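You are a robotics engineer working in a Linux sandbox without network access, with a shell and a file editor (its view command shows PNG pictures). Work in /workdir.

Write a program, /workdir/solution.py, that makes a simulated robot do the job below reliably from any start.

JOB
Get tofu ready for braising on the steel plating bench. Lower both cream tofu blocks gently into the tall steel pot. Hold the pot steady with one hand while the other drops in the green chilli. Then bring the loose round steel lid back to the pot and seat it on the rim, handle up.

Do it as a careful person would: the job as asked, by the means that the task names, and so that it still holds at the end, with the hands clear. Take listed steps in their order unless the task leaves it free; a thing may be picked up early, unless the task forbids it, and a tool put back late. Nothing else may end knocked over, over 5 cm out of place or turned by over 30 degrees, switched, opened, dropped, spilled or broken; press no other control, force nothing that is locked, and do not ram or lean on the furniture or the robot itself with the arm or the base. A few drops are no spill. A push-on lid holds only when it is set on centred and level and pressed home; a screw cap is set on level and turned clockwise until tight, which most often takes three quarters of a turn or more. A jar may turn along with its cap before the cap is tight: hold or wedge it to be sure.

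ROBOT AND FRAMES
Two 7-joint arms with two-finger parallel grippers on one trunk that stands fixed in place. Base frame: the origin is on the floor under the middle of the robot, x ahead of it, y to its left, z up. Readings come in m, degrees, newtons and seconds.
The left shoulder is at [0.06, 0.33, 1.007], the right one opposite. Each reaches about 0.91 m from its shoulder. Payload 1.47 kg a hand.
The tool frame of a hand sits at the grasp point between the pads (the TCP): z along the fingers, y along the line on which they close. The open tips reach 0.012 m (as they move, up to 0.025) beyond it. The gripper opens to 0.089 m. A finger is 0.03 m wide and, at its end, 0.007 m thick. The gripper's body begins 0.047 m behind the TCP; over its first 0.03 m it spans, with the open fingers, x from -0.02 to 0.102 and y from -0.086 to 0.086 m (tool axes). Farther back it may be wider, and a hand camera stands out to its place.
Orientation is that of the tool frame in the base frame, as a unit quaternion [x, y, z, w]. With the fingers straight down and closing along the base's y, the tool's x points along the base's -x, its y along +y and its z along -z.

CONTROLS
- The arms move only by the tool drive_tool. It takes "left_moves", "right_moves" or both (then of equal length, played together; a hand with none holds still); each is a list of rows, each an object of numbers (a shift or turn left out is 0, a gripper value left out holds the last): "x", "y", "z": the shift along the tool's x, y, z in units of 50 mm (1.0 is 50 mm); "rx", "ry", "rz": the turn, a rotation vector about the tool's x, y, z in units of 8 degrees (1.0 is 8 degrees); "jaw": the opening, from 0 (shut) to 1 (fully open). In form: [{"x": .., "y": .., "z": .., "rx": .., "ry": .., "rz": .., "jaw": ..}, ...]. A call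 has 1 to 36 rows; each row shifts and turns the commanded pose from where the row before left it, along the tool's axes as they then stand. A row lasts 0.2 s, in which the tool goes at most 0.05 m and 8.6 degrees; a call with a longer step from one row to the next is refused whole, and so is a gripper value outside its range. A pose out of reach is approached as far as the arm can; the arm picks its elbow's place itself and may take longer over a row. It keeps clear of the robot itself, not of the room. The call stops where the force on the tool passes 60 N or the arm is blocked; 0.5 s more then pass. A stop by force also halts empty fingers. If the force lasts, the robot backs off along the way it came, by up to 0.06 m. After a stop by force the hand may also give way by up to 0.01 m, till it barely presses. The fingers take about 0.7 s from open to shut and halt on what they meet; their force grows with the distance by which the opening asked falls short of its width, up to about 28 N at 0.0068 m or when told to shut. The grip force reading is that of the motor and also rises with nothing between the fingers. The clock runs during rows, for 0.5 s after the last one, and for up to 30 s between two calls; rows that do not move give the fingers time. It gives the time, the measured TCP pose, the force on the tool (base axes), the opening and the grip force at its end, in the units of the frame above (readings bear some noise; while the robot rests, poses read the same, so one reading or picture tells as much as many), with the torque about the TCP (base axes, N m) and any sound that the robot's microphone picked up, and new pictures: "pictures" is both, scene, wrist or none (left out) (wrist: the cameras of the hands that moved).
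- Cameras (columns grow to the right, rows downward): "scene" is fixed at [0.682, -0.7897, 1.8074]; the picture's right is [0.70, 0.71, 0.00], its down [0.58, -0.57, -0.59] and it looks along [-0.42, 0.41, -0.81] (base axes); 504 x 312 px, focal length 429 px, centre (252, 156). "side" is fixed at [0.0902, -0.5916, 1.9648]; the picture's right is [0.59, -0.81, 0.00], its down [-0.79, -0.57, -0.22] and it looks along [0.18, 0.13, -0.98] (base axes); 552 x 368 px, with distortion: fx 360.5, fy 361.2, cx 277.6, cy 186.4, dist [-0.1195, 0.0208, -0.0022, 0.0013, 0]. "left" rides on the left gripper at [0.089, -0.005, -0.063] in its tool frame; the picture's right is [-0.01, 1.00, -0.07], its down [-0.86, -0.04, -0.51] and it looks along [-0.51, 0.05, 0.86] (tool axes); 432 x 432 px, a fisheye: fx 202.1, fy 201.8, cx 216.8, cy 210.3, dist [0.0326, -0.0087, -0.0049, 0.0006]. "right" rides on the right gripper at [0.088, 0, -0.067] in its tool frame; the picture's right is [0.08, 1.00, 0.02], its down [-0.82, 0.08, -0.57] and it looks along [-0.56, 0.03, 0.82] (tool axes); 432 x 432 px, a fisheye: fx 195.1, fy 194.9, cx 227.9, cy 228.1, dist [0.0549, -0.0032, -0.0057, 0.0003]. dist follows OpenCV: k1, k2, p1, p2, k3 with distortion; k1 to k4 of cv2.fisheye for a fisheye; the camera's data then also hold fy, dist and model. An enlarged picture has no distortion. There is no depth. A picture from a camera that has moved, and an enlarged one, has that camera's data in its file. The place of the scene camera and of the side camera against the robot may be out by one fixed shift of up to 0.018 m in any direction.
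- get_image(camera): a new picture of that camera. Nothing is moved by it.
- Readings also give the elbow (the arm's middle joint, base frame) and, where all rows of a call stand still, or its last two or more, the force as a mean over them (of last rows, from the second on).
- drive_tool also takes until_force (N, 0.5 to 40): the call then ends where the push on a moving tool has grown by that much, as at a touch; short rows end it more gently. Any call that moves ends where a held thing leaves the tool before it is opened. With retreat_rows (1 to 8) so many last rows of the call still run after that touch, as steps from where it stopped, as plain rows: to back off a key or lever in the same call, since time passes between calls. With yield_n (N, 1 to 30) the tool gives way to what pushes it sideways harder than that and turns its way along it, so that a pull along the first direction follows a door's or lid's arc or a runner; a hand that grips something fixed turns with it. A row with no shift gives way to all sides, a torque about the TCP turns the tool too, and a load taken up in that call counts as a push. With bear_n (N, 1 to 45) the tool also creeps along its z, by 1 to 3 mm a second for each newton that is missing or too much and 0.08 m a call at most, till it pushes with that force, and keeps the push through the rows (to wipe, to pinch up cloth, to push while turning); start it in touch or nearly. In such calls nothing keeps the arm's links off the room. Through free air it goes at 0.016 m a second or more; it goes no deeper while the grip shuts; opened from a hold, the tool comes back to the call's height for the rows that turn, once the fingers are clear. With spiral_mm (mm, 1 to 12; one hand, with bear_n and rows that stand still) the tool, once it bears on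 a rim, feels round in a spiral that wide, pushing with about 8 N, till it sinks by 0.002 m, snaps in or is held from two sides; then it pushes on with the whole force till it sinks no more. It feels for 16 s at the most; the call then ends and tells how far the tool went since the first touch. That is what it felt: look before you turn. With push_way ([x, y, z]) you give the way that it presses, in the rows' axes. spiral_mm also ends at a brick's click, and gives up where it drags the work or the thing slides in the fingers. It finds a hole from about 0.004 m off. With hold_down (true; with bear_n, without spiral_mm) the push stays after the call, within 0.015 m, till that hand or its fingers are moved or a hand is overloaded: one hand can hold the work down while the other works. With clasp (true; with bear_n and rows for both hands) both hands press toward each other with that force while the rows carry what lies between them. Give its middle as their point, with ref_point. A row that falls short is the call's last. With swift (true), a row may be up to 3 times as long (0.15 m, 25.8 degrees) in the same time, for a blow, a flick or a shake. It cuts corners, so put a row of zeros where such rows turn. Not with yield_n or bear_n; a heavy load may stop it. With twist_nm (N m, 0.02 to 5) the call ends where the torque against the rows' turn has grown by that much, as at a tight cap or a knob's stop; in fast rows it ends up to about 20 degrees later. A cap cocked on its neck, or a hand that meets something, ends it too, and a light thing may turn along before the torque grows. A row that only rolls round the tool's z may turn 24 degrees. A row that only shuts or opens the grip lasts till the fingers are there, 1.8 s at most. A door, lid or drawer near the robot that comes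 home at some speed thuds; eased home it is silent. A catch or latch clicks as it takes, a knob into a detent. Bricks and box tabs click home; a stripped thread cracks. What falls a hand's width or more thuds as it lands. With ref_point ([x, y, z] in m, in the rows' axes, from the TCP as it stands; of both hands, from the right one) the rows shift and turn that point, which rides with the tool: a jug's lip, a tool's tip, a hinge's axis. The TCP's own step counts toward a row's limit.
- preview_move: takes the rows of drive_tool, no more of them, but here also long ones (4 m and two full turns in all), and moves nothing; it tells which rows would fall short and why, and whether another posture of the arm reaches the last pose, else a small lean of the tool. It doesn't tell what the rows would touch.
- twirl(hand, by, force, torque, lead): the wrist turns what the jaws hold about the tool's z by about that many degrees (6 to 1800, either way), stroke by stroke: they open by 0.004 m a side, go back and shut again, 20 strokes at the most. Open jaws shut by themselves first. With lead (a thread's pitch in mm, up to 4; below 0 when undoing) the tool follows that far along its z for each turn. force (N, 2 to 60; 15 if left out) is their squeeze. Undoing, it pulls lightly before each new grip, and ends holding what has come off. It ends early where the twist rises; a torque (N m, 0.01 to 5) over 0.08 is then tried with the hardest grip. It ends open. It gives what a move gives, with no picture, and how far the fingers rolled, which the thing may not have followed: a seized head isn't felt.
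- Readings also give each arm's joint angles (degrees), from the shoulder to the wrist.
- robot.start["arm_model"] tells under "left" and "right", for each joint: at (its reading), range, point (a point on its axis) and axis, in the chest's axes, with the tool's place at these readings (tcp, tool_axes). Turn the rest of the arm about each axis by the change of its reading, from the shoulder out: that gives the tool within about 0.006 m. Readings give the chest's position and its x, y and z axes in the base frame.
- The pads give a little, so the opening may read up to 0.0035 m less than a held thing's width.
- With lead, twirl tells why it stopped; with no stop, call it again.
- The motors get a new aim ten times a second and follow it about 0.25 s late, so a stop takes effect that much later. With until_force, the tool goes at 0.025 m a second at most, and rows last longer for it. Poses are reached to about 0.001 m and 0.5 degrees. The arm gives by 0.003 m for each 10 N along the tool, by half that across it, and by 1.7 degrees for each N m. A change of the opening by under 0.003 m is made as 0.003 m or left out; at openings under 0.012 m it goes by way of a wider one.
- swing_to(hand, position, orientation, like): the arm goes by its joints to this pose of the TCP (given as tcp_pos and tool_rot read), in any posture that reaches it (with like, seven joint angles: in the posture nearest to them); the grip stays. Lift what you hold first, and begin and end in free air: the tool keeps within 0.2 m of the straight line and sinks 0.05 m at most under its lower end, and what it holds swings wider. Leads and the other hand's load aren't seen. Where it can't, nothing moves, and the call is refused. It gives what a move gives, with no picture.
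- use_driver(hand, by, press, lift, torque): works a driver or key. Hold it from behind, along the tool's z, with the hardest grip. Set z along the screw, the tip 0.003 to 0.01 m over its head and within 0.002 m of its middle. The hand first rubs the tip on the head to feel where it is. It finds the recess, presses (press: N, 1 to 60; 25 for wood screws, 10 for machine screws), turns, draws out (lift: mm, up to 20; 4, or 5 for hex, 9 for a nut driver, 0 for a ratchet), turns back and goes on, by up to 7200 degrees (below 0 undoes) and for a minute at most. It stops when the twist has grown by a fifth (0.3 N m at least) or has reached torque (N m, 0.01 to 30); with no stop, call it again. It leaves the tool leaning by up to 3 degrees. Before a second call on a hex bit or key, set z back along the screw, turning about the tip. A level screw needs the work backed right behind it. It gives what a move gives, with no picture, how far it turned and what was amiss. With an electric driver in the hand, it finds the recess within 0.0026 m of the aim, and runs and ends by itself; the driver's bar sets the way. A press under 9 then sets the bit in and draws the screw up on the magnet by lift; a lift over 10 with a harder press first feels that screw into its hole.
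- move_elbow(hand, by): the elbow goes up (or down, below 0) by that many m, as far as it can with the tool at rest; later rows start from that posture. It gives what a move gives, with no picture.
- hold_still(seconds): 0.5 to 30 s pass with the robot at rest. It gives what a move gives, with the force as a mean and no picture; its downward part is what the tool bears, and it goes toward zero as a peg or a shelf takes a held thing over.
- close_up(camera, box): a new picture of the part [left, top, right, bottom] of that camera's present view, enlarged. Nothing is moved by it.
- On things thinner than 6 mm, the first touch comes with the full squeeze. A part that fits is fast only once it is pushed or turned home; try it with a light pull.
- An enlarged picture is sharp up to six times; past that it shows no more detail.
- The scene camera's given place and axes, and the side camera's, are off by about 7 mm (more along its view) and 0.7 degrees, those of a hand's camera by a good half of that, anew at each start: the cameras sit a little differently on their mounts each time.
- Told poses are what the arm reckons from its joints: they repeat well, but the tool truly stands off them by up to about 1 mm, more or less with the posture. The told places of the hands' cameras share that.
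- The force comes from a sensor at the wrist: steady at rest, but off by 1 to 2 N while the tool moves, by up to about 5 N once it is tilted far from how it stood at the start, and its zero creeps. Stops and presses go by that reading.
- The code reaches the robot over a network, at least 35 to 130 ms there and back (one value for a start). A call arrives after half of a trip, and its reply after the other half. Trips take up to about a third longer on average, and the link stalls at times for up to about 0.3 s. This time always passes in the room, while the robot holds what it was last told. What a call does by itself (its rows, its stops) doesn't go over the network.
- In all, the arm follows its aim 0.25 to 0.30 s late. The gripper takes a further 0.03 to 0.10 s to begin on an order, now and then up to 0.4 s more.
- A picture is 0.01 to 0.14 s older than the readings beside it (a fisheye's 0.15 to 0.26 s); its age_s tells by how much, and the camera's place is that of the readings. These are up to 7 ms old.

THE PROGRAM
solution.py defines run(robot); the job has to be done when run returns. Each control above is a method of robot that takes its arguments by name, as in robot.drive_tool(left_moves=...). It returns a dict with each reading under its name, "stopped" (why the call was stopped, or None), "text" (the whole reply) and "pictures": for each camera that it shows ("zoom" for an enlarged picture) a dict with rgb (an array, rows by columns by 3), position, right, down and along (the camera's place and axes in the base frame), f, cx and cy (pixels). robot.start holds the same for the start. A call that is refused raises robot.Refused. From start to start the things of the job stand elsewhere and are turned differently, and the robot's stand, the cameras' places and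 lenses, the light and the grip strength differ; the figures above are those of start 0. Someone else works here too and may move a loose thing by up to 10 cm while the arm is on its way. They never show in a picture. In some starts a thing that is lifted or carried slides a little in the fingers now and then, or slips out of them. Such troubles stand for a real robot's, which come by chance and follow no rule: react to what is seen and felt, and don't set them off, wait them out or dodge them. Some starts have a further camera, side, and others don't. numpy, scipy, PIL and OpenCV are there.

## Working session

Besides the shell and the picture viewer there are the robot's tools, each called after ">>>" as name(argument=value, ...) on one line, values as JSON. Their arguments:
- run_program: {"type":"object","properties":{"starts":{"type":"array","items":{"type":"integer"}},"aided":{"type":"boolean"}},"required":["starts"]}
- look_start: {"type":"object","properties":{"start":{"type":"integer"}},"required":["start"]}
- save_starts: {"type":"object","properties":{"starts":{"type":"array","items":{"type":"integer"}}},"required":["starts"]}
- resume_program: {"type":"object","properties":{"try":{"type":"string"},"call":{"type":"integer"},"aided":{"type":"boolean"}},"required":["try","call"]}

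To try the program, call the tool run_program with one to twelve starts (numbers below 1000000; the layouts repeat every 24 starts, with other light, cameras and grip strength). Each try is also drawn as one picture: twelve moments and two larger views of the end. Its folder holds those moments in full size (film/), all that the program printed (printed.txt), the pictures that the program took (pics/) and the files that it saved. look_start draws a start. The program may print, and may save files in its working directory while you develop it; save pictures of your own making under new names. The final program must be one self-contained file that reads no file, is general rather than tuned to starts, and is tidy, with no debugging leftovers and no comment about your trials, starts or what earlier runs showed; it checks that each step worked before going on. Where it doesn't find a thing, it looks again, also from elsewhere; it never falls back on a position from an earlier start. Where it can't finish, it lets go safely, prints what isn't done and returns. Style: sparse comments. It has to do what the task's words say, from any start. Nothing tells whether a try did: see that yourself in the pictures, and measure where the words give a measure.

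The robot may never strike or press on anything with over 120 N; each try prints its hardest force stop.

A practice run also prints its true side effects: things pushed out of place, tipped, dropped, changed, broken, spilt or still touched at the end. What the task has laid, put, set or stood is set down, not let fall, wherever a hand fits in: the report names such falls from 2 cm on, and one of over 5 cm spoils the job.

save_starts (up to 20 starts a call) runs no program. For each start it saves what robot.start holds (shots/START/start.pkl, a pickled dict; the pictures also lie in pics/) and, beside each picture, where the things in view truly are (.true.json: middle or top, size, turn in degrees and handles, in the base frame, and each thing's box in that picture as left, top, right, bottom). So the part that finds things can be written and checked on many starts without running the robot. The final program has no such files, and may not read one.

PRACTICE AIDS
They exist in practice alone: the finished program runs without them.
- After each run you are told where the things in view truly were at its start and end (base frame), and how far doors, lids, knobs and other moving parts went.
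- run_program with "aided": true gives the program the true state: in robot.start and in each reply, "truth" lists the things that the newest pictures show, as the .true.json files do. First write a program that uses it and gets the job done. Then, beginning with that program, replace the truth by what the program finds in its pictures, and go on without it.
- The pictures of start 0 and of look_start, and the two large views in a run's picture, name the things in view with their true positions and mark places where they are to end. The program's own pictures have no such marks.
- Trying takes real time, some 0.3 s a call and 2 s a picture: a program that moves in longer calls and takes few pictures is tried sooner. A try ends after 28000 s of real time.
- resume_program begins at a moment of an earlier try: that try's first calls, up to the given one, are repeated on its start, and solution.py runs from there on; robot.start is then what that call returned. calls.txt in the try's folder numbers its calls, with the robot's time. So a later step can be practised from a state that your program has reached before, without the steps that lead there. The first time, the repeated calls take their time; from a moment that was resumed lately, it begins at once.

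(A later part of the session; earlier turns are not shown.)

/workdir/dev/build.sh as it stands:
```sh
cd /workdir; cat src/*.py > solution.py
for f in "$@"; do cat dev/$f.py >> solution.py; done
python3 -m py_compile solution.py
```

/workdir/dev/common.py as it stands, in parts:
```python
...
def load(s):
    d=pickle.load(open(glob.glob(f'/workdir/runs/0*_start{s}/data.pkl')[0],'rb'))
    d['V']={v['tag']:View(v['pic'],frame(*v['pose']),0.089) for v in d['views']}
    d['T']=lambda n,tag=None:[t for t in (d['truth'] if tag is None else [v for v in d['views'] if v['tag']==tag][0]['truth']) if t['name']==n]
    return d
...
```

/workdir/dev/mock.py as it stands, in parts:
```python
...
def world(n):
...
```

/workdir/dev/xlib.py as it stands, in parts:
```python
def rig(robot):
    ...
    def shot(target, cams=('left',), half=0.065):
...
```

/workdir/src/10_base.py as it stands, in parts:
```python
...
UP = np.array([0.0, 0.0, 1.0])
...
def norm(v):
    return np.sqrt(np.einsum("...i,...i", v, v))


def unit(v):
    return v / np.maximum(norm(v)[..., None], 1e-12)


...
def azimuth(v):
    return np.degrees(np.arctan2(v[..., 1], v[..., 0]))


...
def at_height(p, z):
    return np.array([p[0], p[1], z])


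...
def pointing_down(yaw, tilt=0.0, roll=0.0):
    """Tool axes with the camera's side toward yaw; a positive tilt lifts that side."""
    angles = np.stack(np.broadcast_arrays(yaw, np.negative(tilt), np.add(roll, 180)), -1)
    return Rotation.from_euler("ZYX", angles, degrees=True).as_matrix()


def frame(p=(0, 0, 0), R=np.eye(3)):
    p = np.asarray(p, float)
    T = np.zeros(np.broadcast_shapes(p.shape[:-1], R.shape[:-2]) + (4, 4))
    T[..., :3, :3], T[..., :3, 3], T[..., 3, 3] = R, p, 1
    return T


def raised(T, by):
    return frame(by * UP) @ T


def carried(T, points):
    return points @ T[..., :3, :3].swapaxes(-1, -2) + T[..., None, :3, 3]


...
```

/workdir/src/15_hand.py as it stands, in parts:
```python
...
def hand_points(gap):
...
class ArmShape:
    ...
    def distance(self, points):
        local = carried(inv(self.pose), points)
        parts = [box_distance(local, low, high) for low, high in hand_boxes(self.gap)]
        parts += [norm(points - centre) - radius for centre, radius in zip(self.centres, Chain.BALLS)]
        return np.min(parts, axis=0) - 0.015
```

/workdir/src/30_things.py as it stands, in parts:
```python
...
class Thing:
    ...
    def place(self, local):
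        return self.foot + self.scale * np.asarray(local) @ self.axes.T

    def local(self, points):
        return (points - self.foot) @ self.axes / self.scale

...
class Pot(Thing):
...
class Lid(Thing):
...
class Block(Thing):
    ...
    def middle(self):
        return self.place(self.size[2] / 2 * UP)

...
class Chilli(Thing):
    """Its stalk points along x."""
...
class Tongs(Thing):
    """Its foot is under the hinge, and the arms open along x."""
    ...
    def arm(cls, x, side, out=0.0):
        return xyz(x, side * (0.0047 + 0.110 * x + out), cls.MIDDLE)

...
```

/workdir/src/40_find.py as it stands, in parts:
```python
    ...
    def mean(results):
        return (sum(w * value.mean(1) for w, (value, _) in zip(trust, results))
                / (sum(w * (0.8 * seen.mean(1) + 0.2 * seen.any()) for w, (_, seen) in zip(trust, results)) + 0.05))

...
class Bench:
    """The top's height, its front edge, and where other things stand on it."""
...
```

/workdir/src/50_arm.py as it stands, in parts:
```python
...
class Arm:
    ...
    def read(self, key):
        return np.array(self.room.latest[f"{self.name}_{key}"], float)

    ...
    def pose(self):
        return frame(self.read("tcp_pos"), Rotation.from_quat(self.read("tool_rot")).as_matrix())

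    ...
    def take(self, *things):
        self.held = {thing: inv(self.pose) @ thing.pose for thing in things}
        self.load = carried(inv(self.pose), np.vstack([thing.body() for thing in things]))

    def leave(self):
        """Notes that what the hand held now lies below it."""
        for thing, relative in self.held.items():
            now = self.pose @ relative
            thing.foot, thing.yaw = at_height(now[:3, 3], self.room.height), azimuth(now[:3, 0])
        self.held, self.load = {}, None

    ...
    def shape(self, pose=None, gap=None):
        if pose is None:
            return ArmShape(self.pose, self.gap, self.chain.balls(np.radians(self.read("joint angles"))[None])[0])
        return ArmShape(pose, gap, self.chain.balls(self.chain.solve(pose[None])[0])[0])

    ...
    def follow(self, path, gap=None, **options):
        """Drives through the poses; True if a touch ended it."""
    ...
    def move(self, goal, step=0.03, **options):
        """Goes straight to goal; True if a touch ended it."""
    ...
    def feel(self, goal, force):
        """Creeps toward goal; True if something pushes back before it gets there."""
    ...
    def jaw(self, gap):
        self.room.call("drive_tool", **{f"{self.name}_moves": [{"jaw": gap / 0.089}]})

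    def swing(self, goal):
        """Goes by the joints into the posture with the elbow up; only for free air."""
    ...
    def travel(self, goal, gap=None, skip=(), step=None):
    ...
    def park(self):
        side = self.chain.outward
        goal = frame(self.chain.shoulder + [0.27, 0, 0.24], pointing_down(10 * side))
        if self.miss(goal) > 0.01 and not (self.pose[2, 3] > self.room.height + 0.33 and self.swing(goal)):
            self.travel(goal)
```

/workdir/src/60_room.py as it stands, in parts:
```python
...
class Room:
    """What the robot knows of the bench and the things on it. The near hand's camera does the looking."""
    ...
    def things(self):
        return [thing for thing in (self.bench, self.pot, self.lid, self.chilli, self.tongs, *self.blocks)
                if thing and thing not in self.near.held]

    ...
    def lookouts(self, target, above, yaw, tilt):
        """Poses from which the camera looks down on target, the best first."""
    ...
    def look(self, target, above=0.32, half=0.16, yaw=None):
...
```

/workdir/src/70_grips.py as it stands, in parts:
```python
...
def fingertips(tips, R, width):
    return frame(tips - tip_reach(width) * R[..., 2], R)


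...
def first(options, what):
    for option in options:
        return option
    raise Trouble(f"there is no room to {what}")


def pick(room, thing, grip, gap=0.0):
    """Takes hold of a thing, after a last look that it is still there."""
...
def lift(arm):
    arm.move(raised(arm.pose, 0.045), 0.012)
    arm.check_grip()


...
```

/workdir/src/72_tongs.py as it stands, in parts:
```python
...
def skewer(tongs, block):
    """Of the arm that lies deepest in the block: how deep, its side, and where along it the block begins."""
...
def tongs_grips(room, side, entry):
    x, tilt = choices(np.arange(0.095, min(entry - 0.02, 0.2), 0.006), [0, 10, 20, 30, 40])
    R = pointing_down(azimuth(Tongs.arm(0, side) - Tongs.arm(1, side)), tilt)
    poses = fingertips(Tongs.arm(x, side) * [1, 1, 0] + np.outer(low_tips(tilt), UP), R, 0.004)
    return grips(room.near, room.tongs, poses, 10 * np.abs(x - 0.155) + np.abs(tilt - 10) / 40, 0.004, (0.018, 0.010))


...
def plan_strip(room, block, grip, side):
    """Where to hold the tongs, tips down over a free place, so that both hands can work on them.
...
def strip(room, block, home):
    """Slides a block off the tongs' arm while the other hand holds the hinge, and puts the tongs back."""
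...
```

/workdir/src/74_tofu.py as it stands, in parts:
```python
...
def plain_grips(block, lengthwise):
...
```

View /workdir/v/a.png

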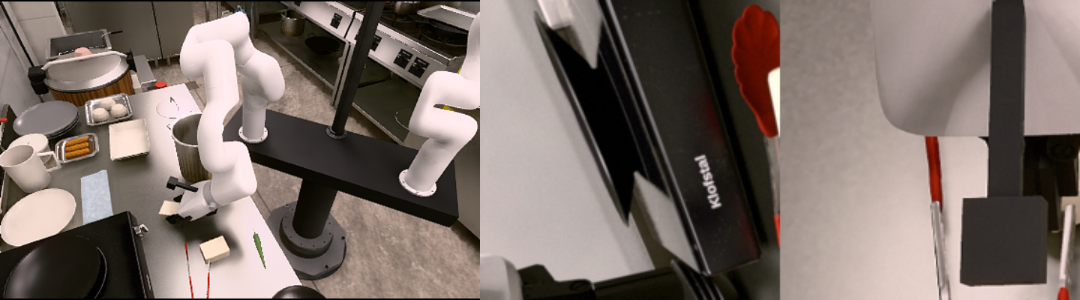

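```bash
cd /workdir && cat > dev/mkworld.py <<'E'
# usage: mkworld.py layouts... -> dev/world.py (embedded cached worlds, for fast dev runs)
import pickle,sys,base64,zlib,numpy as np
W={}
for n in map(int,sys.argv[1:]):
    w=pickle.load(open(f'/workdir/cache/world{n}.pkl','rb')); w.pop('start')
    b=w['bench']; b['grid']=b['grid'][:1,:1]; b['_room']=b['_room'].astype('f2'); b['_clutter']=b['_clutter'].astype('f2'); W[n]=w
open('/workdir/dev/world.py','w').write('''
import pickle, base64, zlib, os
WORLDS = pickle.loads(zlib.decompress(base64.b64decode(%r)))
def cached_room(robot):
    T = robot.start['truth']; ref = [np.array(t['centre']) for t in T if t['name'] in ('tofu block', 'soup pot', 'chilli', 'pot lid')]
    n = min(WORLDS, key=lambda n: sum(min(norm(c[:2] - t['foot'][:2]) for t in [WORLDS[n][k] for k in ('pot', 'lid', 'chilli')] + WORLDS[n]['blocks'][:2]) for c in ref))
    w = WORLDS[n]; room = Room(robot)
    room.pot, room.lid, room.chilli, room.tongs = Pot(**w['pot']), Lid(**w['lid']), Chilli(**w['chilli']), Tongs(**w['tongs'])
    room.blocks = [Block(**b) for b in w['blocks'][:2]]; room.bench = Bench.__new__(Bench); vars(room.bench).update(w['bench'])
    room.bench._room = room.bench._room.astype(float); room.bench._clutter = room.bench._clutter.astype(float)
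    room.height = room.bench.height = next((t['centre'][2] - 0.09 for t in T if t['name'] == 'soup pot'), room.bench.height)
    for t in room.things()[1:]: t.foot = at_height(t.foot, room.height)
    room.near, room.far = sorted((room.near, room.far), key=lambda a: norm(a.chain.shoulder - room.pot.foot))
    room.far.park(); any(room.near.swing(p) for p in room.lookouts(room.blocks[0].foot, 0.46, 0, 15))
    return room
''' % base64.b64encode(zlib.compress(pickle.dumps(W))))
E
python3 dev/mkworld.py 14 17 1; ls -la dev/world.py
cat > dev/xa.py <<'E'

def run(robot):
    global fit
    fit = lambda t, *a, **k: (t, 9)
    Room.snap = lambda s, *a: [None, None]
    room = cached_room(robot); _, _, _, shot, _ = rig(robot)
    near, far, tongs = room.near, room.far, room.tongs
    block = min(room.blocks, key=lambda b: tongs.distance(b.middle)); room.blocks = [block]
    _, side, entry = skewer(tongs, block)
    plans = ((grip, plan_strip(room, block, grip, side)) for grip in itertools.islice(tongs_grips(room, side, entry), 3))
    grip, (_, hold, end, clamp) = first(((grip, plan) for grip, plan in plans if plan), "x")
    along = (hold @ inv(grip.pose) @ tongs.pose)[:3, :3] @ unit(Tongs.arm(1, side) - Tongs.arm(0, side)); up = unit(UP - along * along[2])
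    hold, clamp = raised(hold, 0.04), raised(clamp, 0.04)
    x0 = tongs.local(grip.pose[:3, 3])[0]
    pick(room, tongs, grip); near.take(tongs, block); lift(near)
    near.travel(hold, step=0.015)
    far.travel(clamp @ frame(-0.06 * UP), 0.05); far.feel(clamp, 5); far.jaw(0.0)
    variant = int(robot.start['pictures']['scene']['rgb'].sum()) % 3
    print(os.getcwd(), os.path.exists('/workdir/cache'), 'variant', variant, 'entry', entry)
    c = near.pose[:3, 3] + 0.07 * along - 0.015 * up
    shot(c, ('left', 'right'))
    near.jaw(0.012)
    near.move(frame(-0.012 * up) @ near.pose)
    near.jaw([0.005, 0.007, 0.012][variant]); print('gap', near.gap, near.read('finger_force'))
    p0, f0 = near.pose, near.read('ft_force'); F = []
    for d in np.arange(entry - 0.025, 0.285, 0.008) - x0:
        try: t = near.move(frame(d * along) @ p0, 0.002, until_force=40)
        except Trouble: F.append('T')
        f = near.read('ft_force') - f0
        F.append('%.0f:%.0f,%.0f(%.1f)' % (1000 * (x0 + (near.pose - p0)[:3, 3] @ along), -f @ along, f @ up, 1000 * near.gap))
        if len(F) in (4, 7, 10): shot(c + 0.01 * along)
    print(' '.join(F))
    near.jaw(0.03); near.leave()
    near.move(frame(0.06 * along + 0.08 * UP) @ near.pose, 0.01)
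    shot(at_height(c + 0.07 * along, 0.83), ('right',), 0.09)
E
bash dev/build.sh world xlib xa
```

```text
-rw-r--r-- 1 agent agent 409029 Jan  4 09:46 dev/world.py
```

>>> run_program(starts=[134,137,121,17], aided=true)

```text
start 134: the program ran to its end; ended at 67 s after 38 calls; force stops 0; side effects: tongs was pushed out of place; tongs is still touched; picture: runs/025_start134/film.png
truly, at the start (base frame, m): tofu block middle [0.565, -0.299, 0.827]; soup pot middle [0.384, -0.392, 0.902], turned -111.0 degrees; tofu block middle [0.648, -0.2, 0.829]; chilli middle [0.588, -0.092, 0.822], turned -142.0 degrees; pot lid middle [0.12, -0.682, 0.832], turned 57.0 degrees
truly, at the end (base frame, m): tofu block middle [0.566, -0.34, 0.828]; soup pot middle [0.384, -0.392, 0.902], turned -111.0 degrees; tofu block middle [0.549, -0.365, 0.849]; chilli middle [0.588, -0.092, 0.822], turned -142.0 degrees; pot lid middle [0.12, -0.682, 0.832], turned 57.0 degrees; tongs middle [0.612, -0.224, 0.913], turned -91.0 degrees; induction plate heat dial middle [0.692, -0.41, 0.849], turned to 210.0 degrees (shut 210.0, open 0.0); side plate middle [0.735, 0.069, 0.848], turned 169.0 degrees; side plate middle [0.735, 0.069, 0.837], turned -49.0 degrees; side plate middle [0.736, 0.07, 0.826], turned 164.0 degrees; bench cloth middle [0.639, -0.642, 0.814], its own corners [[0.736, -0.595, 0.813], [0.735, -0.596, 0.815], [0.601, -0.741, 0.815], [0.604, -0.743, 0.813]], 53% lying open; induction plate middle [0.877, -0.466, 0.845], turned -131.0 degrees; sizzle plate middle [0.892, -0.479, 0.896], turned 139.0 degrees; takeaway tray middle [0.399, -0.694, 0.836], turned -136.0 degrees; takeaway tray middle [0.399, -0.694, 0.83], turned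 -136.0 degrees; sizzle board middle [0.983, -0.017, 0.92], turned 178.0 degrees
truly, parts that move: induction plate heat dial turns from 210 (shut) to 0 (open) degrees: 210 at the start, 210 to 210 on the way, 210 at the end
/workdir/runs/025_start134 True variant 1 entry 0.20800000000000013
gap 0.008 0.0
183:0,-0(8.0) 191:0,0(8.0) 199:1,0(8.0) 205:5,0(8.0) 210:11,1(8.0) 220:16,3(5.6) 225:23,4(5.6) 236:27,7(5.6) 250:23,10(5.6) 253:27,13(5.6) T 275:12,7(9.2) 275:5,4(9.6) 279:6,5(9.6)

start 137: the program ran to its end; ended at 70 s after 43 calls; force stops 0; side effects: tongs was pushed out of place; tongs is still touched; tongs/arm is still touched; picture: runs/025_start137/film.png
truly, at the start (base frame, m): tofu block middle [0.521, -0.342, 0.841]; soup pot middle [0.424, -0.532, 0.916], turned 113.0 degrees; tofu block middle [0.615, -0.251, 0.841]; chilli middle [0.301, -0.364, 0.836], turned 3.0 degrees; pot lid middle [0.115, -0.644, 0.846], turned 74.0 degrees
truly, at the end (base frame, m): tofu block middle [0.521, -0.342, 0.841]; soup pot middle [0.424, -0.532, 0.916], turned 113.0 degrees; tofu block middle [0.45, -0.264, 0.841]; chilli middle [0.301, -0.364, 0.836], turned 3.0 degrees; pot lid middle [0.115, -0.644, 0.846], turned 74.0 degrees; tongs middle [0.511, -0.092, 0.924], turned -88.0 degrees; induction plate heat dial middle [0.638, -0.464, 0.862], turned to 210.0 degrees (shut 210.0, open 0.0); side plate middle [0.749, 0.008, 0.861], turned 120.0 degrees; side plate middle [0.749, 0.007, 0.85], turned -98.0 degrees; side plate middle [0.75, 0.007, 0.839], turned 115.0 degrees; side plate middle [0.585, -0.257, 0.671], turned 171.0 degrees; side plate middle [0.585, -0.258, 0.66], turned 87.0 degrees; rice bowl middle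 [0.453, -0.39, 0.637], turned 64.0 degrees; side plate middle [0.585, -0.258, 0.649], turned 76.0 degrees; side plate middle [0.586, -0.258, 0.638], turned -168.0 degrees; rice bowl middle [0.452, -0.39, 0.623], turned -54.0 degrees
truly, parts that move: induction plate heat dial turns from 210 (shut) to 0 (open) degrees: 210 at the start, 210 to 210 on the way, 210 at the end
/workdir/runs/025_start137 True variant 2 entry 0.1780000000000001
gap 0.0121 0.2
152:0,-1(12.1) 161:0,-1(12.1) 169:1,-0(12.1) 177:2,-0(12.1) 185:2,-1(12.1) 193:2,-0(12.1) 200:4,-1(12.1) 207:7,-1(12.9) 215:8,1(13.3) 225:10,0(12.9) 233:11,-0(12.9) 247:1,-0(12.5) 248:2,-1(12.5) 258:1,-0(12.1) 264:4,-0(12.5) T 274:0,-0(12.1) 281:0,-1(12.1)

start 121: the program crashed; ended at 80 s after 42 calls; force stops 3, the hardest at 62 N; side effects: tongs was pushed out of place; tongs is still touched; tongs/arm is still touched; picture: runs/025_start121/film.png
truly, at the start (base frame, m): tofu block middle [0.534, -0.345, 0.827]; soup pot middle [0.403, -0.518, 0.902], turned 144.0 degrees; tofu block middle [0.629, -0.252, 0.827]; chilli middle [0.536, -0.165, 0.822], turned -124.0 degrees; pot lid middle [0.159, -0.637, 0.832], turned 115.0 degrees
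truly, at the end (base frame, m): tofu block middle [0.568, -0.356, 0.827]; soup pot middle [0.403, -0.518, 0.902], turned 144.0 degrees; tofu block middle [0.552, -0.376, 0.852]; chilli middle [0.536, -0.165, 0.822], turned -124.0 degrees; pot lid middle [0.159, -0.637, 0.832], turned 115.0 degrees; tongs middle [0.537, -0.261, 0.893], turned -54.0 degrees; induction plate heat dial middle [0.652, -0.466, 0.849], turned to 210.0 degrees (shut 210.0, open 0.0); bench cloth middle [0.581, -0.694, 0.813], its own corners [[0.682, -0.654, 0.813], [0.681, -0.654, 0.815], [0.536, -0.789, 0.815], [0.538, -0.791, 0.813]], 53% lying open; induction plate middle [0.832, -0.536, 0.844], turned -136.0 degrees; sizzle plate middle [0.846, -0.55, 0.895], turned 134.0 degrees; side plate middle [0.762, -0.002, 0.847], turned -151.0 degrees; side plate middle [0.762, -0.002, 0.836], turned -9.0 degrees; side plate middle [0.763, -0.001, 0.825], turned -156.0 degrees; takeaway tray middle [0.322, -0.74, 0.836], turned -136.0 degrees; takeaway tray middle [0.322, -0.74, 0.83], turned -136.0 degrees; side plate middle [0.709, -0.782, 0.825], turned 134.0 degrees
truly, parts that move: induction plate heat dial turns from 210 (shut) to 0 (open) degrees: 210 at the start, 210 to 210 on the way, 210 at the end
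/workdir/runs/025_start121 True variant 0 entry 0.1640000000000001
gap 0.0039 0.3
139:-0,-0(3.9) 147:0,0(3.9) 155:1,1(3.9) 163:3,1(3.9) 171:1,0(3.9) T 179:1,-0(3.9) T 186:2,-0(3.9) 193:4,0(3.9) 198:11,1(3.9) 204:20,1(4.3) 209:35,2(4.7) 215:54,3(4.7) T 216:2,-0(4.7) T 225:27,1(5.1) T 233:54,4(5.5) T 234:2,1(5.5) T 244:36,8(6.2) T 250:2,3(5.9) T 260:38,10(6.6)
Traceback (most recent call last):
  File "solution.py", line 1603, in run
    near.move(frame(0.06 * along + 0.08 * UP) @ near.pose, 0.01)
    ~~~~~~~~~^^^^^^^^^^^^^^^^^^^^^^^^^^^^^^^^^^^^^^^^^^^^^^^^^^^
  File "solution.py", line 924, in move
    raise Trouble(f"the {self.name} arm fell short")
<run_path>.Trouble: the right arm fell short

start 17: the program ran to its end; ended at 75 s after 43 calls; force stops 0; side effects: tongs was pushed out of place; tongs is still touched; tongs/arm is still touched; picture: runs/025_start17/film.png
truly, at the start (base frame, m): tofu block middle [0.521, -0.342, 0.841]; soup pot middle [0.424, -0.532, 0.916], turned 113.0 degrees; tofu block middle [0.615, -0.251, 0.841]; chilli middle [0.301, -0.364, 0.836], turned 3.0 degrees; pot lid middle [0.115, -0.644, 0.846], turned 74.0 degrees
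truly, at the end (base frame, m): tofu block middle [0.521, -0.342, 0.841]; soup pot middle [0.424, -0.532, 0.916], turned 113.0 degrees; tofu block middle [0.443, -0.26, 0.841]; chilli middle [0.301, -0.364, 0.836], turned 3.0 degrees; pot lid middle [0.115, -0.644, 0.846], turned 74.0 degrees; tongs middle [0.51, -0.093, 0.924], turned -89.0 degrees; induction plate heat dial middle [0.638, -0.464, 0.862], turned to 210.0 degrees (shut 210.0, open 0.0); side plate middle [0.749, 0.008, 0.861], turned 120.0 degrees; side plate middle [0.749, 0.007, 0.85], turned -98.0 degrees; side plate middle [0.75, 0.007, 0.839], turned 115.0 degrees; side plate middle [0.585, -0.258, 0.66], turned 87.0 degrees; rice bowl middle [0.453, -0.39, 0.637], turned 64.0 degrees; side plate middle [0.585, -0.258, 0.649], turned 76.0 degrees; side plate middle [0.586, -0.258, 0.638], turned -168.0 degrees; rice bowl middle [0.452, -0.39, 0.623], turned -54.0 degrees; side plate middle [0.585, -0.258, 0.627], turned -141.0 degrees
truly, parts that move: induction plate heat dial turns from 210 (shut) to 0 (open) degrees: 210 at the start, 210 to 210 on the way, 210 at the end
/workdir/runs/025_start17 True variant 1 entry 0.1780000000000001
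gap 0.008 0.1
153:0,-0(8.0) 161:0,-0(8.0) 169:1,-0(8.0) 177:3,1(8.0) 185:1,0(7.6) 193:3,1(8.0) 199:6,0(8.0) 210:4,0(9.2) 216:6,0(8.8) 225:7,0(8.4) 232:9,-0(8.4) T 245:1,0(7.2) 249:1,-1(7.6) 257:2,-1(7.6) 265:-0,-0(7.2) 273:-0,-0(7.2) 281:0,0(7.2)
```

```bash
cd /workdir && cat > dev/strips.py <<'E'
import cv2,numpy as np,glob,sys
L=[cv2.imread(f) for n in sys.argv[1:] for f in sorted(glob.glob(f'/workdir/runs/{n}_*/strip.png'))]
print([f.split('/')[-2] for n in sys.argv[1:] for f in sorted(glob.glob(f'/workdir/runs/{n}_*/strip.png'))])
w=max(i.shape[1] for i in L)
cv2.imwrite('/workdir/v/a.png',np.vstack([np.pad(i,((0,0),(0,w-i.shape[1]),(0,0))) for i in L]))
E
python3 dev/strips.py 025
```

```text
['025_start121', '025_start134', '025_start137', '025_start17']
```

View /workdir/v/a.png

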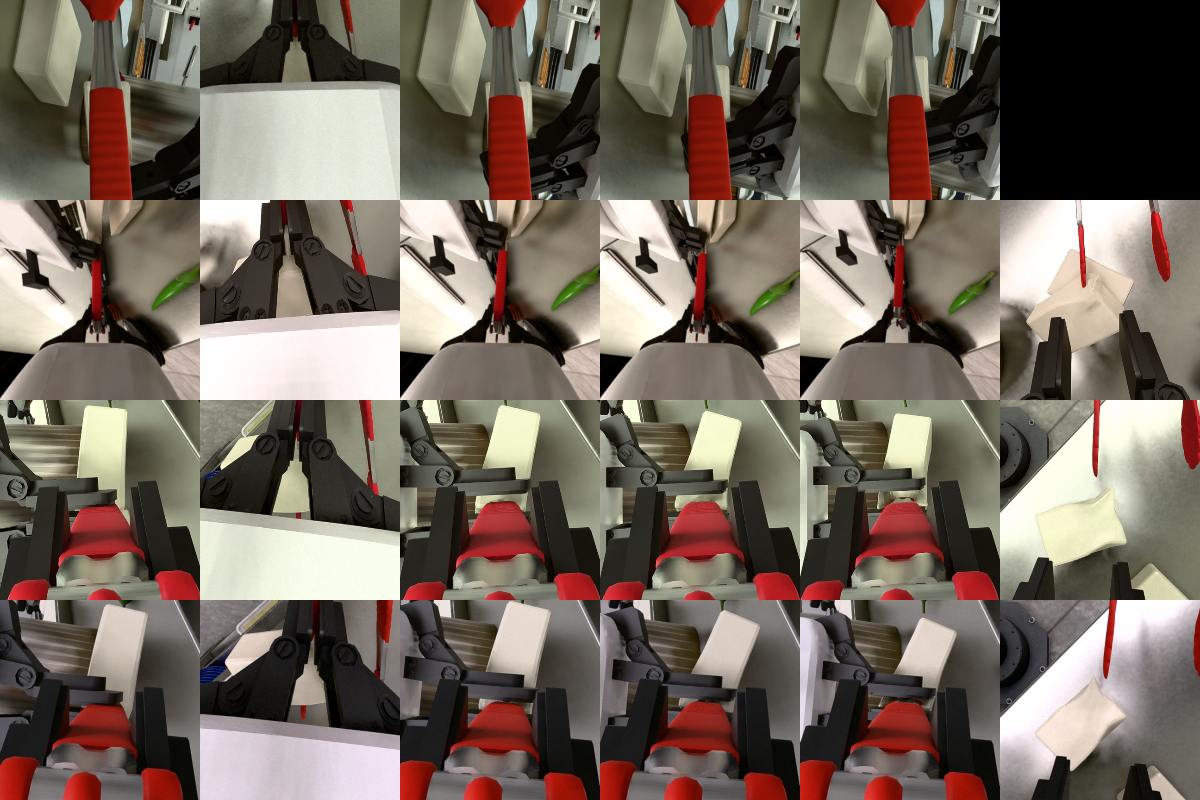

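```bash
cd /workdir
diff runs/017*/solution.py dev/lib0.py 2>/dev/null | head -5; ls -d runs/01[4-9]*; f=$(ls -d runs/017* | head -1); tail -32 $f/solution.py | cut -c1-220
```

```text
runs/014_start1
runs/014_start12
runs/014_start17
runs/014_start19
runs/015_start1
runs/015_start17
runs/015_start19
runs/016_start17
runs/017_start1
runs/017_start17
runs/017_start19
runs/018_start1
runs/018_start17
runs/018_start19
runs/019_start1
    return yaw+180 if np.cos(np.radians(yaw+45)) < 0 else yaw
SPEC={(0.612,-0.323):(0.0388,0.0156,53),(0.629,-0.252):(0.0356,0.0244,41),(0.615,-0.251):(0.0364,0.0244,71),(0.597,-0.347):(-0.0084,0.022,31)}
def run(robot):
    sys.stdout=open('full.txt','w'); log=open('log.txt','w')
    b = B(robot); h='right'
    pot = b.truth('soup pot')[0]; tofus = sorted(b.truth('tofu block'), key=lambda t: np.linalg.norm(np.array(t['centre'])-pot['centre']))
    bench = pot['foot_top_z'][0]
    b.swing('left', [0.42, 0.05, 1.05], down(-45,45))
    t = tofus[1]; yaw = axes(t); ctr = np.array(t['centre'])
    ex,ey,ang=SPEC[min(SPEC,key=lambda k:np.linalg.norm(ctr[:2]-k))]
    entry=ctr+ex*down(yaw)[:,0]+ey*down(yaw+90)[:,0]; u=down(yaw+ang)[:,0]
    R = down(yaw+ang,8)
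    tip=entry+0.07*u; tip[2]=bench+0.005; tcp=tip-0.025*R[:,2]
    b.swing(h, [tcp[0]-0.1, tcp[1], 1.05], R); b.jaw(h,0.02)
    P=[]
    def snap(c):
        r=robot.close_up(camera=c,box=[76,90,356,370]); P.append(r['pictures']['zoom']['rgb']); print([(t['name'][:4],t['centre']) for t in r['truth'] if t['name'][:2]=='to'][-2:],file=log)
    b.move(h, tcp+[0,0,0.04], R)
    b.move(h, tcp, R, step=0.003, until_force=3)
    b.jaw(h,0)
    D=0.11
    b.move(h, tcp-D*u+[0,0,0.001], R, step=0.01)
    RL=down(yaw,45)
    pl=ctr-D*u+[0,0,0.015+0.012]-0.025*RL[:,2]
    b.move('left', pl+[-0.10,0.14,0.025], RL); b.jaw('left',0.018)
    b.move('left', pl+[0,0,0.02], RL)
    b.move('left', pl-[0,0,0.02], RL, step=0.001, until_force=5); snap('left')
    for d in np.arange(0.005,D+0.001,0.005):
        b.move(h, tcp+(d-D)*u+[0,0,0.001], R, step=0.001)
        print('%.0f: pull %.1f pin %.1f |'%(d*1000,-np.dot(b.last['right_ft_force'],u),b.last['left_ft_force'][2]),end=' ',file=log)
        if round(d*1000) in (15,30,50,80,110): snap('left')
    cv2.imwrite('strip.png',np.hstack([cv2.resize(p,(280,280)) for p in P])[...,::-1]); log.close()
```

```bash
cd /workdir && cat > dev/world.py <<'E'

import pickle, os
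START = int(os.getcwd().split('start')[-1])
def cached_room(robot):
    w = pickle.load(open(f'/workdir/cache/world{START % 24}.pkl', 'rb')); room = Room(robot)
    room.pot, room.lid, room.chilli, room.tongs = Pot(**w['pot']), Lid(**w['lid']), Chilli(**w['chilli']), Tongs(**w['tongs'])
    room.blocks = [Block(**b) for b in w['blocks'][:2]]; room.bench = Bench.__new__(Bench); vars(room.bench).update(w['bench'])
    room.height = room.bench.height = next((t['centre'][2] - 0.09 for t in robot.start['truth'] if t['name'] == 'soup pot'), room.bench.height)
    for t in room.things()[1:]: t.foot = at_height(t.foot, room.height)
    room.near, room.far = sorted((room.near, room.far), key=lambda a: norm(a.chain.shoulder - room.pot.foot))
    room.far.park(); any(room.near.swing(p) for p in room.lookouts(room.blocks[0].foot, 0.46, 0, 15))
    return room
E
rm dev/mkworld.py
cat > dev/xa.py <<'E'

def run(robot):
    global fit
    fit = lambda t, *a, **k: (t, 9)
    Room.snap = lambda s, *a: [None, None]
    room = cached_room(robot); _, _, _, shot, _ = rig(robot)
    near, far, tongs = room.near, room.far, room.tongs
    block = min(room.blocks, key=lambda b: tongs.distance(b.middle)); room.blocks = [block]
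    _, side, entry = skewer(tongs, block)
    xs = np.arange(0.05, Tongs.LENGTH, 0.002); inside = xs[block.distance(tongs.place(Tongs.arm(xs, side))) < 0.001]
    plans = ((grip, plan_strip(room, block, grip, side)) for grip in itertools.islice(tongs_grips(room, side, entry), 3))
    grip, (_, hold, end, clamp) = first(((grip, plan) for grip, plan in plans if plan), "x")
    hold, clamp = raised(hold, 0.05), raised(clamp, 0.05)
    M = hold @ inv(grip.pose); T = M @ tongs.pose; up = T[:3, 2]
    if START > 100:
        target = T @ fingertips(Tongs.arm(inside.mean(), side) + 0.015 * UP, pointing_down(azimuth(Tongs.arm(0, side) - Tongs.arm(1, side))), 0.012)
    else:
        poses, cost, width = plain_grips(block, False); poses = block.pose @ poses
        cost = cost + 60 * norm(poses[:, :3, 3] - tongs.place(Tongs.arm(inside.mean(), side))) + 2 * norm(poses[:, :3, 0] - grip.pose[:3, 0]) + np.where(tongs.distance(carried(poses, hand_points(0.056))).min(1) > 0.002, 0, 99)
        target = M @ poses[cost.argmin()]
    pick(room, tongs, grip); near.take(tongs, block); lift(near)
    near.travel(hold, step=0.015)
    far.travel(clamp @ frame(-0.06 * UP), 0.05); far.feel(clamp, 5); far.jaw(0.0)
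    print('chord', inside[0].round(3), inside[-1].round(3))
    c = carried(M, block.middle[None])[0]
    near.jaw(0.02); near.leave()
    near.move(frame(0.045 * up) @ near.pose)
    if START > 100:
        near.move(frame(0.015 * up) @ target); near.jaw(0.013); shot(c, ('right',)); way = -1
    else:
        near.jaw(0.057); near.move(frame(0.045 * up) @ target); shot(c, ('right',)); near.move(target, 0.008); near.jaw(0.042); way = 1
    f0 = near.read('ft_force'); F = []
    for d in np.arange(0, 0.052, 0.005):
        near.move(frame(way * d * up) @ target, 0.0015)
        F.append('%.0f:%.1f' % (1000 * d, -way * (near.read('ft_force') - f0) @ up))
        if len(F) in (4, 6, 8): shot(c)
    print(' '.join(F))
    near.jaw(max(near.gap, 0.03))
    near.move(frame(-0.03 * near.pose[:3, 0] + 0.05 * UP) @ near.pose, 0.01)
    shot(at_height(c, 0.85), ('right',), 0.08)
E
bash dev/build.sh world xlib xa
```

```text
(no output)
```

>>> run_program(starts=[134,137,121,14,17], aided=true)

```text
start 134: the program crashed; ended at 62 s after 34 calls; force stops 0; side effects: tongs was pushed out of place; tongs is still touched; tongs/arm is still touched; picture: runs/026_start134/film.png
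truly, at the start (base frame, m): tofu block middle [0.565, -0.299, 0.827]; soup pot middle [0.384, -0.392, 0.902], turned -111.0 degrees; tofu block middle [0.648, -0.2, 0.829]; chilli middle [0.588, -0.092, 0.822], turned -142.0 degrees; pot lid middle [0.12, -0.682, 0.832], turned 57.0 degrees
truly, at the end (base frame, m): tofu block middle [0.561, -0.298, 0.827]; soup pot middle [0.384, -0.392, 0.902], turned -111.0 degrees; tofu block middle [0.558, -0.279, 0.866]; chilli middle [0.588, -0.092, 0.822], turned -142.0 degrees; pot lid middle [0.12, -0.682, 0.832], turned 57.0 degrees; tongs middle [0.615, -0.193, 0.921], turned -88.0 degrees; induction plate heat dial middle [0.692, -0.41, 0.849], turned to 210.0 degrees (shut 210.0, open 0.0); side plate middle [0.735, 0.069, 0.848], turned 169.0 degrees; side plate middle [0.735, 0.069, 0.837], turned -49.0 degrees; side plate middle [0.736, 0.07, 0.826], turned 164.0 degrees; induction plate middle [0.877, -0.466, 0.845], turned -131.0 degrees; bench cloth middle [0.639, -0.642, 0.814], its own corners [[0.736, -0.595, 0.813], [0.735, -0.596, 0.815], [0.601, -0.741, 0.815], [0.604, -0.743, 0.813]], 53% lying open; sizzle plate middle [0.892, -0.479, 0.896], turned 139.0 degrees; sizzle board middle [0.983, -0.017, 0.92], turned 178.0 degrees; sizzle board middle [0.983, -0.016, 0.896], turned 177.0 degrees; sizzle board middle [0.983, -0.018, 0.872], turned 177.0 degrees
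truly, parts that move: induction plate heat dial turns from 210 (shut) to 0 (open) degrees: 210 at the start, 210 to 210 on the way, 210 at the end
chord 0.21 0.262
0:0.1 5:0.1 10:0.2 15:0.2 20:0.1 25:0.5 30:3.3 35:6.4 40:9.9 45:12.8 50:14.9
Traceback (most recent call last):
  File "solution.py", line 1605, in run
    near.move(frame(-0.03 * near.pose[:3, 0] + 0.05 * UP) @ near.pose, 0.01)
    ~~~~~~~~~^^^^^^^^^^^^^^^^^^^^^^^^^^^^^^^^^^^^^^^^^^^^^^^^^^^^^^^^^^^^^^^
  File "solution.py", line 924, in move
    raise Trouble(f"the {self.name} arm fell short")
<run_path>.Trouble: the right arm fell short

start 137: the program ran to its end; ended at 65 s after 37 calls; force stops 0; side effects: tongs was pushed out of place; tongs is still touched; tongs/arm is still touched; tofu is still touched; picture: runs/026_start137/film.png
truly, at the start (base frame, m): tofu block middle [0.521, -0.342, 0.841]; soup pot middle [0.424, -0.532, 0.916], turned 113.0 degrees; tofu block middle [0.615, -0.251, 0.841]; chilli middle [0.301, -0.364, 0.836], turned 3.0 degrees; pot lid middle [0.115, -0.644, 0.846], turned 74.0 degrees
truly, at the end (base frame, m): tofu block middle [0.521, -0.342, 0.841]; soup pot middle [0.424, -0.532, 0.916], turned 113.0 degrees; tofu block middle [0.446, -0.168, 0.907]; chilli middle [0.301, -0.364, 0.836], turned 3.0 degrees; pot lid middle [0.115, -0.644, 0.846], turned 74.0 degrees; tongs middle [0.509, -0.094, 0.935], turned -89.0 degrees; side plate middle [0.749, 0.008, 0.861], turned 120.0 degrees; side plate middle [0.749, 0.007, 0.85], turned -98.0 degrees; side plate middle [0.75, 0.007, 0.839], turned 115.0 degrees; side plate middle [0.585, -0.258, 0.66], turned 87.0 degrees; side plate middle [0.585, -0.258, 0.649], turned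 76.0 degrees; induction plate heat dial middle [0.638, -0.464, 0.862], turned to 210.0 degrees (shut 210.0, open 0.0); side plate middle [0.586, -0.258, 0.638], turned -168.0 degrees; side plate middle [0.585, -0.258, 0.627], turned -141.0 degrees; side plate middle [0.585, -0.257, 0.616], turned -2.0 degrees; side plate middle [0.584, -0.257, 0.605], turned 38.0 degrees
truly, parts that move: induction plate heat dial turns from 210 (shut) to 0 (open) degrees: 210 at the start, 210 to 210 on the way, 210 at the end
chord 0.18 0.23
0:-0.0 5:1.2 10:3.7 15:5.1 20:5.6 25:6.3 30:5.9 35:6.2 40:6.6 45:7.9 50:9.9

start 121: the program crashed; ended at 61 s after 34 calls; force stops 0; side effects: tongs was pushed out of place; tongs is still touched; tongs/arm is still touched; tofu is still touched; picture: runs/026_start121/film.png
truly, at the start (base frame, m): tofu block middle [0.534, -0.345, 0.827]; soup pot middle [0.403, -0.518, 0.902], turned 144.0 degrees; tofu block middle [0.629, -0.252, 0.827]; chilli middle [0.536, -0.165, 0.822], turned -124.0 degrees; pot lid middle [0.159, -0.637, 0.832], turned 115.0 degrees
truly, at the end (base frame, m): tofu block middle [0.536, -0.346, 0.827]; soup pot middle [0.403, -0.518, 0.902], turned 144.0 degrees; tofu block middle [0.499, -0.299, 0.892]; chilli middle [0.536, -0.165, 0.822], turned -124.0 degrees; pot lid middle [0.159, -0.637, 0.832], turned 115.0 degrees; tongs middle [0.521, -0.211, 0.921], turned -69.0 degrees; induction plate heat dial middle [0.652, -0.466, 0.849], turned to 210.0 degrees (shut 210.0, open 0.0); side plate middle [0.762, -0.002, 0.847], turned -151.0 degrees; side plate middle [0.762, -0.002, 0.836], turned -9.0 degrees; side plate middle [0.763, -0.001, 0.825], turned -156.0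 degrees; induction plate middle [0.832, -0.536, 0.844], turned -136.0 degrees; bench cloth middle [0.581, -0.694, 0.813], its own corners [[0.682, -0.654, 0.813], [0.681, -0.654, 0.815], [0.536, -0.789, 0.815], [0.538, -0.791, 0.813]], 53% lying open; sizzle plate middle [0.846, -0.55, 0.895], turned 134.0 degrees
truly, parts that move: induction plate heat dial turns from 210 (shut) to 0 (open) degrees: 210 at the start, 210 to 210 on the way, 210 at the end
chord 0.166 0.23
0:-0.0 5:0.5 10:2.7 15:5.4 20:6.7 25:7.1 30:7.6 35:10.2 40:14.5 45:19.3 50:15.8
Traceback (most recent call last):
  File "solution.py", line 1605, in run
    near.move(frame(-0.03 * near.pose[:3, 0] + 0.05 * UP) @ near.pose, 0.01)
    ~~~~~~~~~^^^^^^^^^^^^^^^^^^^^^^^^^^^^^^^^^^^^^^^^^^^^^^^^^^^^^^^^^^^^^^^
  File "solution.py", line 924, in move
    raise Trouble(f"the {self.name} arm fell short")
<run_path>.Trouble: the right arm fell short

start 14: the program ran to its end; ended at 64 s after 38 calls; force stops 0; side effects: tongs was pushed out of place; tongs is still touched; tongs/arm is still touched; picture: runs/026_start14/film.png
truly, at the start (base frame, m): tofu block middle [0.565, -0.299, 0.827]; soup pot middle [0.385, -0.393, 0.902], turned -111.0 degrees; tofu block middle [0.648, -0.2, 0.829]; chilli middle [0.588, -0.092, 0.822], turned -142.0 degrees; pot lid middle [0.12, -0.682, 0.832], turned 57.0 degrees
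truly, at the end (base frame, m): tofu block middle [0.565, -0.299, 0.827]; soup pot middle [0.385, -0.393, 0.902], turned -111.0 degrees; tofu block middle [0.562, -0.282, 0.873]; chilli middle [0.588, -0.092, 0.822], turned -142.0 degrees; pot lid middle [0.12, -0.682, 0.832], turned 57.0 degrees; tongs middle [0.617, -0.194, 0.925], turned -87.0 degrees; induction plate heat dial middle [0.692, -0.41, 0.849], turned to 210.0 degrees (shut 210.0, open 0.0); side plate middle [0.735, 0.069, 0.848], turned 169.0 degrees; side plate middle [0.735, 0.069, 0.837], turned -49.0 degrees; side plate middle [0.736, 0.069, 0.826], turned 164.0 degrees; bench cloth middle [0.639, -0.642, 0.814], its own corners [[0.736, -0.595, 0.813], [0.735, -0.596, 0.815], [0.601, -0.741, 0.815], [0.603, -0.743, 0.813]], 53% lying open; sizzle board middle [0.983, -0.017, 0.92], turned 178.0 degrees; sizzle board middle [0.983, -0.016, 0.896], turned 177.0 degrees; sizzle board middle [0.983, -0.018, 0.872], turned 177.0 degrees; induction plate middle [0.877, -0.466, 0.845], turned -131.0 degrees; takeaway tray middle [0.399, -0.694, 0.836], turned -136.0 degrees
truly, parts that move: induction plate heat dial turns from 210 (shut) to 0 (open) degrees: 210 at the start, 210 to 210 on the way, 210 at the end
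chord 0.21 0.262
0:-0.1 5:0.6 10:0.2 15:0.1 20:0.2 25:0.3 30:-0.1 35:0.1 40:0.2 45:-0.0 50:0.2

start 17: the program crashed; ended at 57 s after 31 calls; force stops 0; side effects: tongs was pushed out of place; tongs is still touched; tongs/arm is still touched; picture: runs/026_start17/film.png
truly, at the start (base frame, m): tofu block middle [0.521, -0.342, 0.841]; soup pot middle [0.424, -0.532, 0.916], turned 113.0 degrees; tofu block middle [0.615, -0.251, 0.841]; chilli middle [0.301, -0.364, 0.836], turned 3.0 degrees; pot lid middle [0.115, -0.644, 0.846], turned 74.0 degrees
truly, at the end (base frame, m): tofu block middle [0.521, -0.342, 0.841]; soup pot middle [0.424, -0.532, 0.916], turned 113.0 degrees; tofu block middle [0.447, -0.167, 0.913]; chilli middle [0.301, -0.364, 0.836], turned 3.0 degrees; pot lid middle [0.115, -0.644, 0.846], turned 74.0 degrees; tongs middle [0.51, -0.094, 0.935], turned -88.0 degrees; side plate middle [0.749, 0.008, 0.861], turned 120.0 degrees; side plate middle [0.749, 0.007, 0.85], turned -98.0 degrees; side plate middle [0.75, 0.007, 0.839], turned 115.0 degrees; side plate middle [0.585, -0.258, 0.66], turned 87.0 degrees; side plate middle [0.585, -0.258, 0.649], turned 76.0 degrees; induction plate heat dial middle [0.638, -0.464, 0.862], turned to 210.0 degrees (shut 210.0, open 0.0); side plate middle [0.586, -0.258, 0.638], turned -168.0 degrees; side plate middle [0.585, -0.258, 0.627], turned -141.0 degrees; side plate middle [0.585, -0.257, 0.616], turned -2.0 degrees; side plate middle [0.584, -0.257, 0.605], turned 38.0 degrees
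truly, parts that move: induction plate heat dial turns from 210 (shut) to 0 (open) degrees: 210 at the start, 210 to 210 on the way, 210 at the end
chord 0.18 0.23
Traceback (most recent call last):
  File "solution.py", line 1600, in run
    near.move(frame(way * d * up) @ target, 0.0015)
    ~~~~~~~~~^^^^^^^^^^^^^^^^^^^^^^^^^^^^^^^^^^^^^^
  File "solution.py", line 922, in move
    touched = self.follow(frame(start[:3, 3] + share * shift, start[:3, :3] @ turn(share * twist)), **options)
  File "solution.py", line 905, in follow
    raise Dropped(f"the {self.name} hand lost what it held")
<run_path>.Dropped: the right hand lost what it held
```

```bash
cd /workdir && python3 dev/strips.py 026
```

```text
['026_start121', '026_start134', '026_start137', '026_start14', '026_start17']
```

View /workdir/v/a.png

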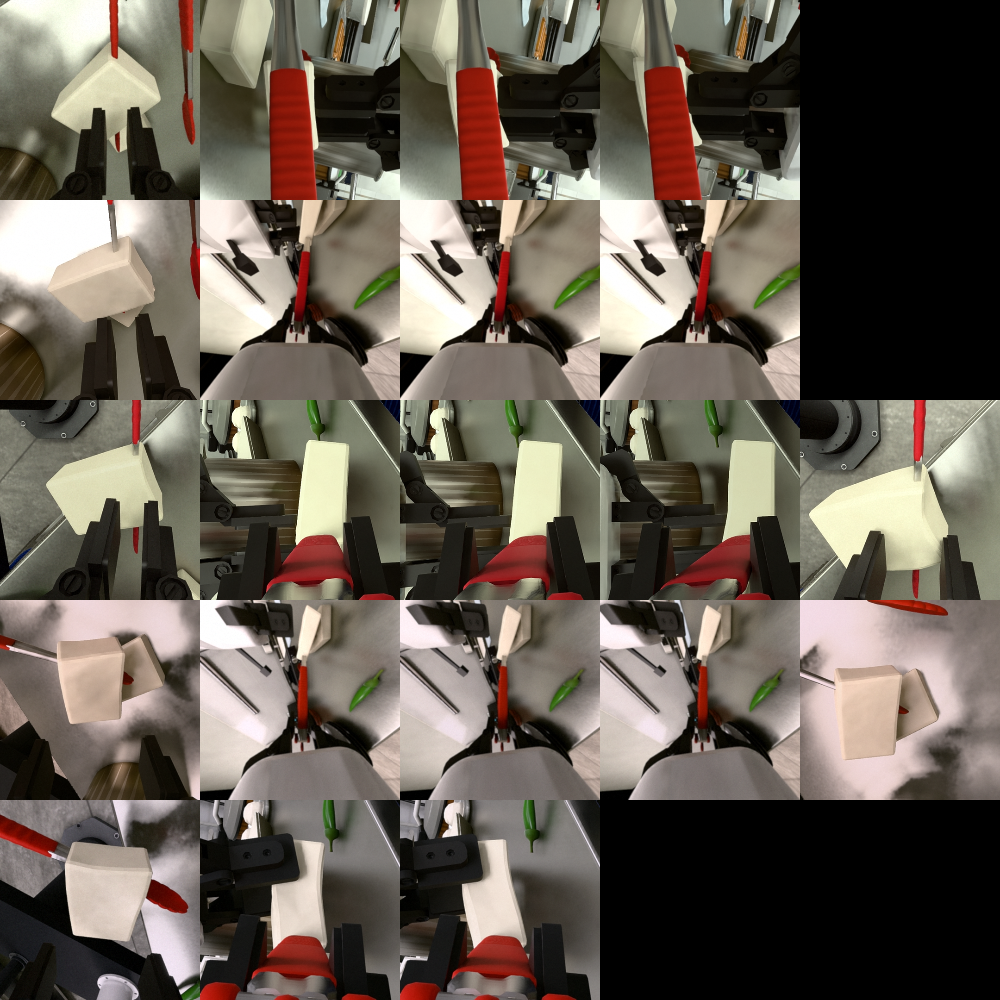

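```bash
cd /workdir
cat > dev/xa.py <<'E'

def run(robot):
    global fit
    fit = lambda t, *a, **k: (t, 9)
    Room.snap = lambda s, *a: [None, None]
    room = cached_room(robot); _, _, _, shot, _ = rig(robot)
    near, far, tongs = room.near, room.far, room.tongs
    block = min(room.blocks, key=lambda b: tongs.distance(b.middle))
    _, side, entry = skewer(tongs, block)
    plans = ((grip, plan_strip(room, block, grip, side)) for grip in itertools.islice(tongs_grips(room, side, entry), 3))
    grip, (_, hold, end, clamp) = first(((grip, plan) for grip, plan in plans if plan), "x")
    M = hold @ inv(grip.pose); T = M @ tongs.pose; up = T[:3, 2]
    def truth(name): return [t for t in robot.get_image(camera='right')['truth'] if t['name'] == name]
    def sag(): return [(1000 * (t['centre'] - carried(T, np.array([[0.135, 0, 0.015]]))[0])).round().tolist() for t in truth('tongs')]
    room.look(block.foot, 0.25); shot(block.middle, ('right',), 0.055)
    pick(room, tongs, grip); near.take(tongs, block); lift(near)
    near.travel(raised(hold, 0.035), step=0.015); near.move(hold, 0.006); s0 = sag()
    far.travel(clamp @ frame(-0.06 * UP), 0.055); far.feel(clamp, 5); far.jaw(0.0)
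    near.jaw(0.012); near.leave(); s1 = sag()
    near.follow([frame(-0.005 * up) @ hold, end]); s2 = sag()
    print('entry %.3f way %.0f gap %.4f' % (entry, azimuth((inv(T) @ clamp)[:3, 2]), far.gap), s0, s1, s2, near.read('ft_force'))
    near.jaw(0.03); near.move(raised(near.pose, 0.08), 0.02)
    c = min((np.array(t['centre']) for t in truth('tofu block')), key=lambda c: norm(c - end[:3, 3]))
    print('landed', carried(inv(T), c[None]).round(3))
    R = pointing_down(azimuth(end[:3, 0]), 15); near.follow([frame(c + 0.235 * UP - R @ [0.088, 0, -0.065], R)])
    shot(c, ('right',), 0.055)
E
bash dev/build.sh world xlib xa
```

```text
(no output)
```

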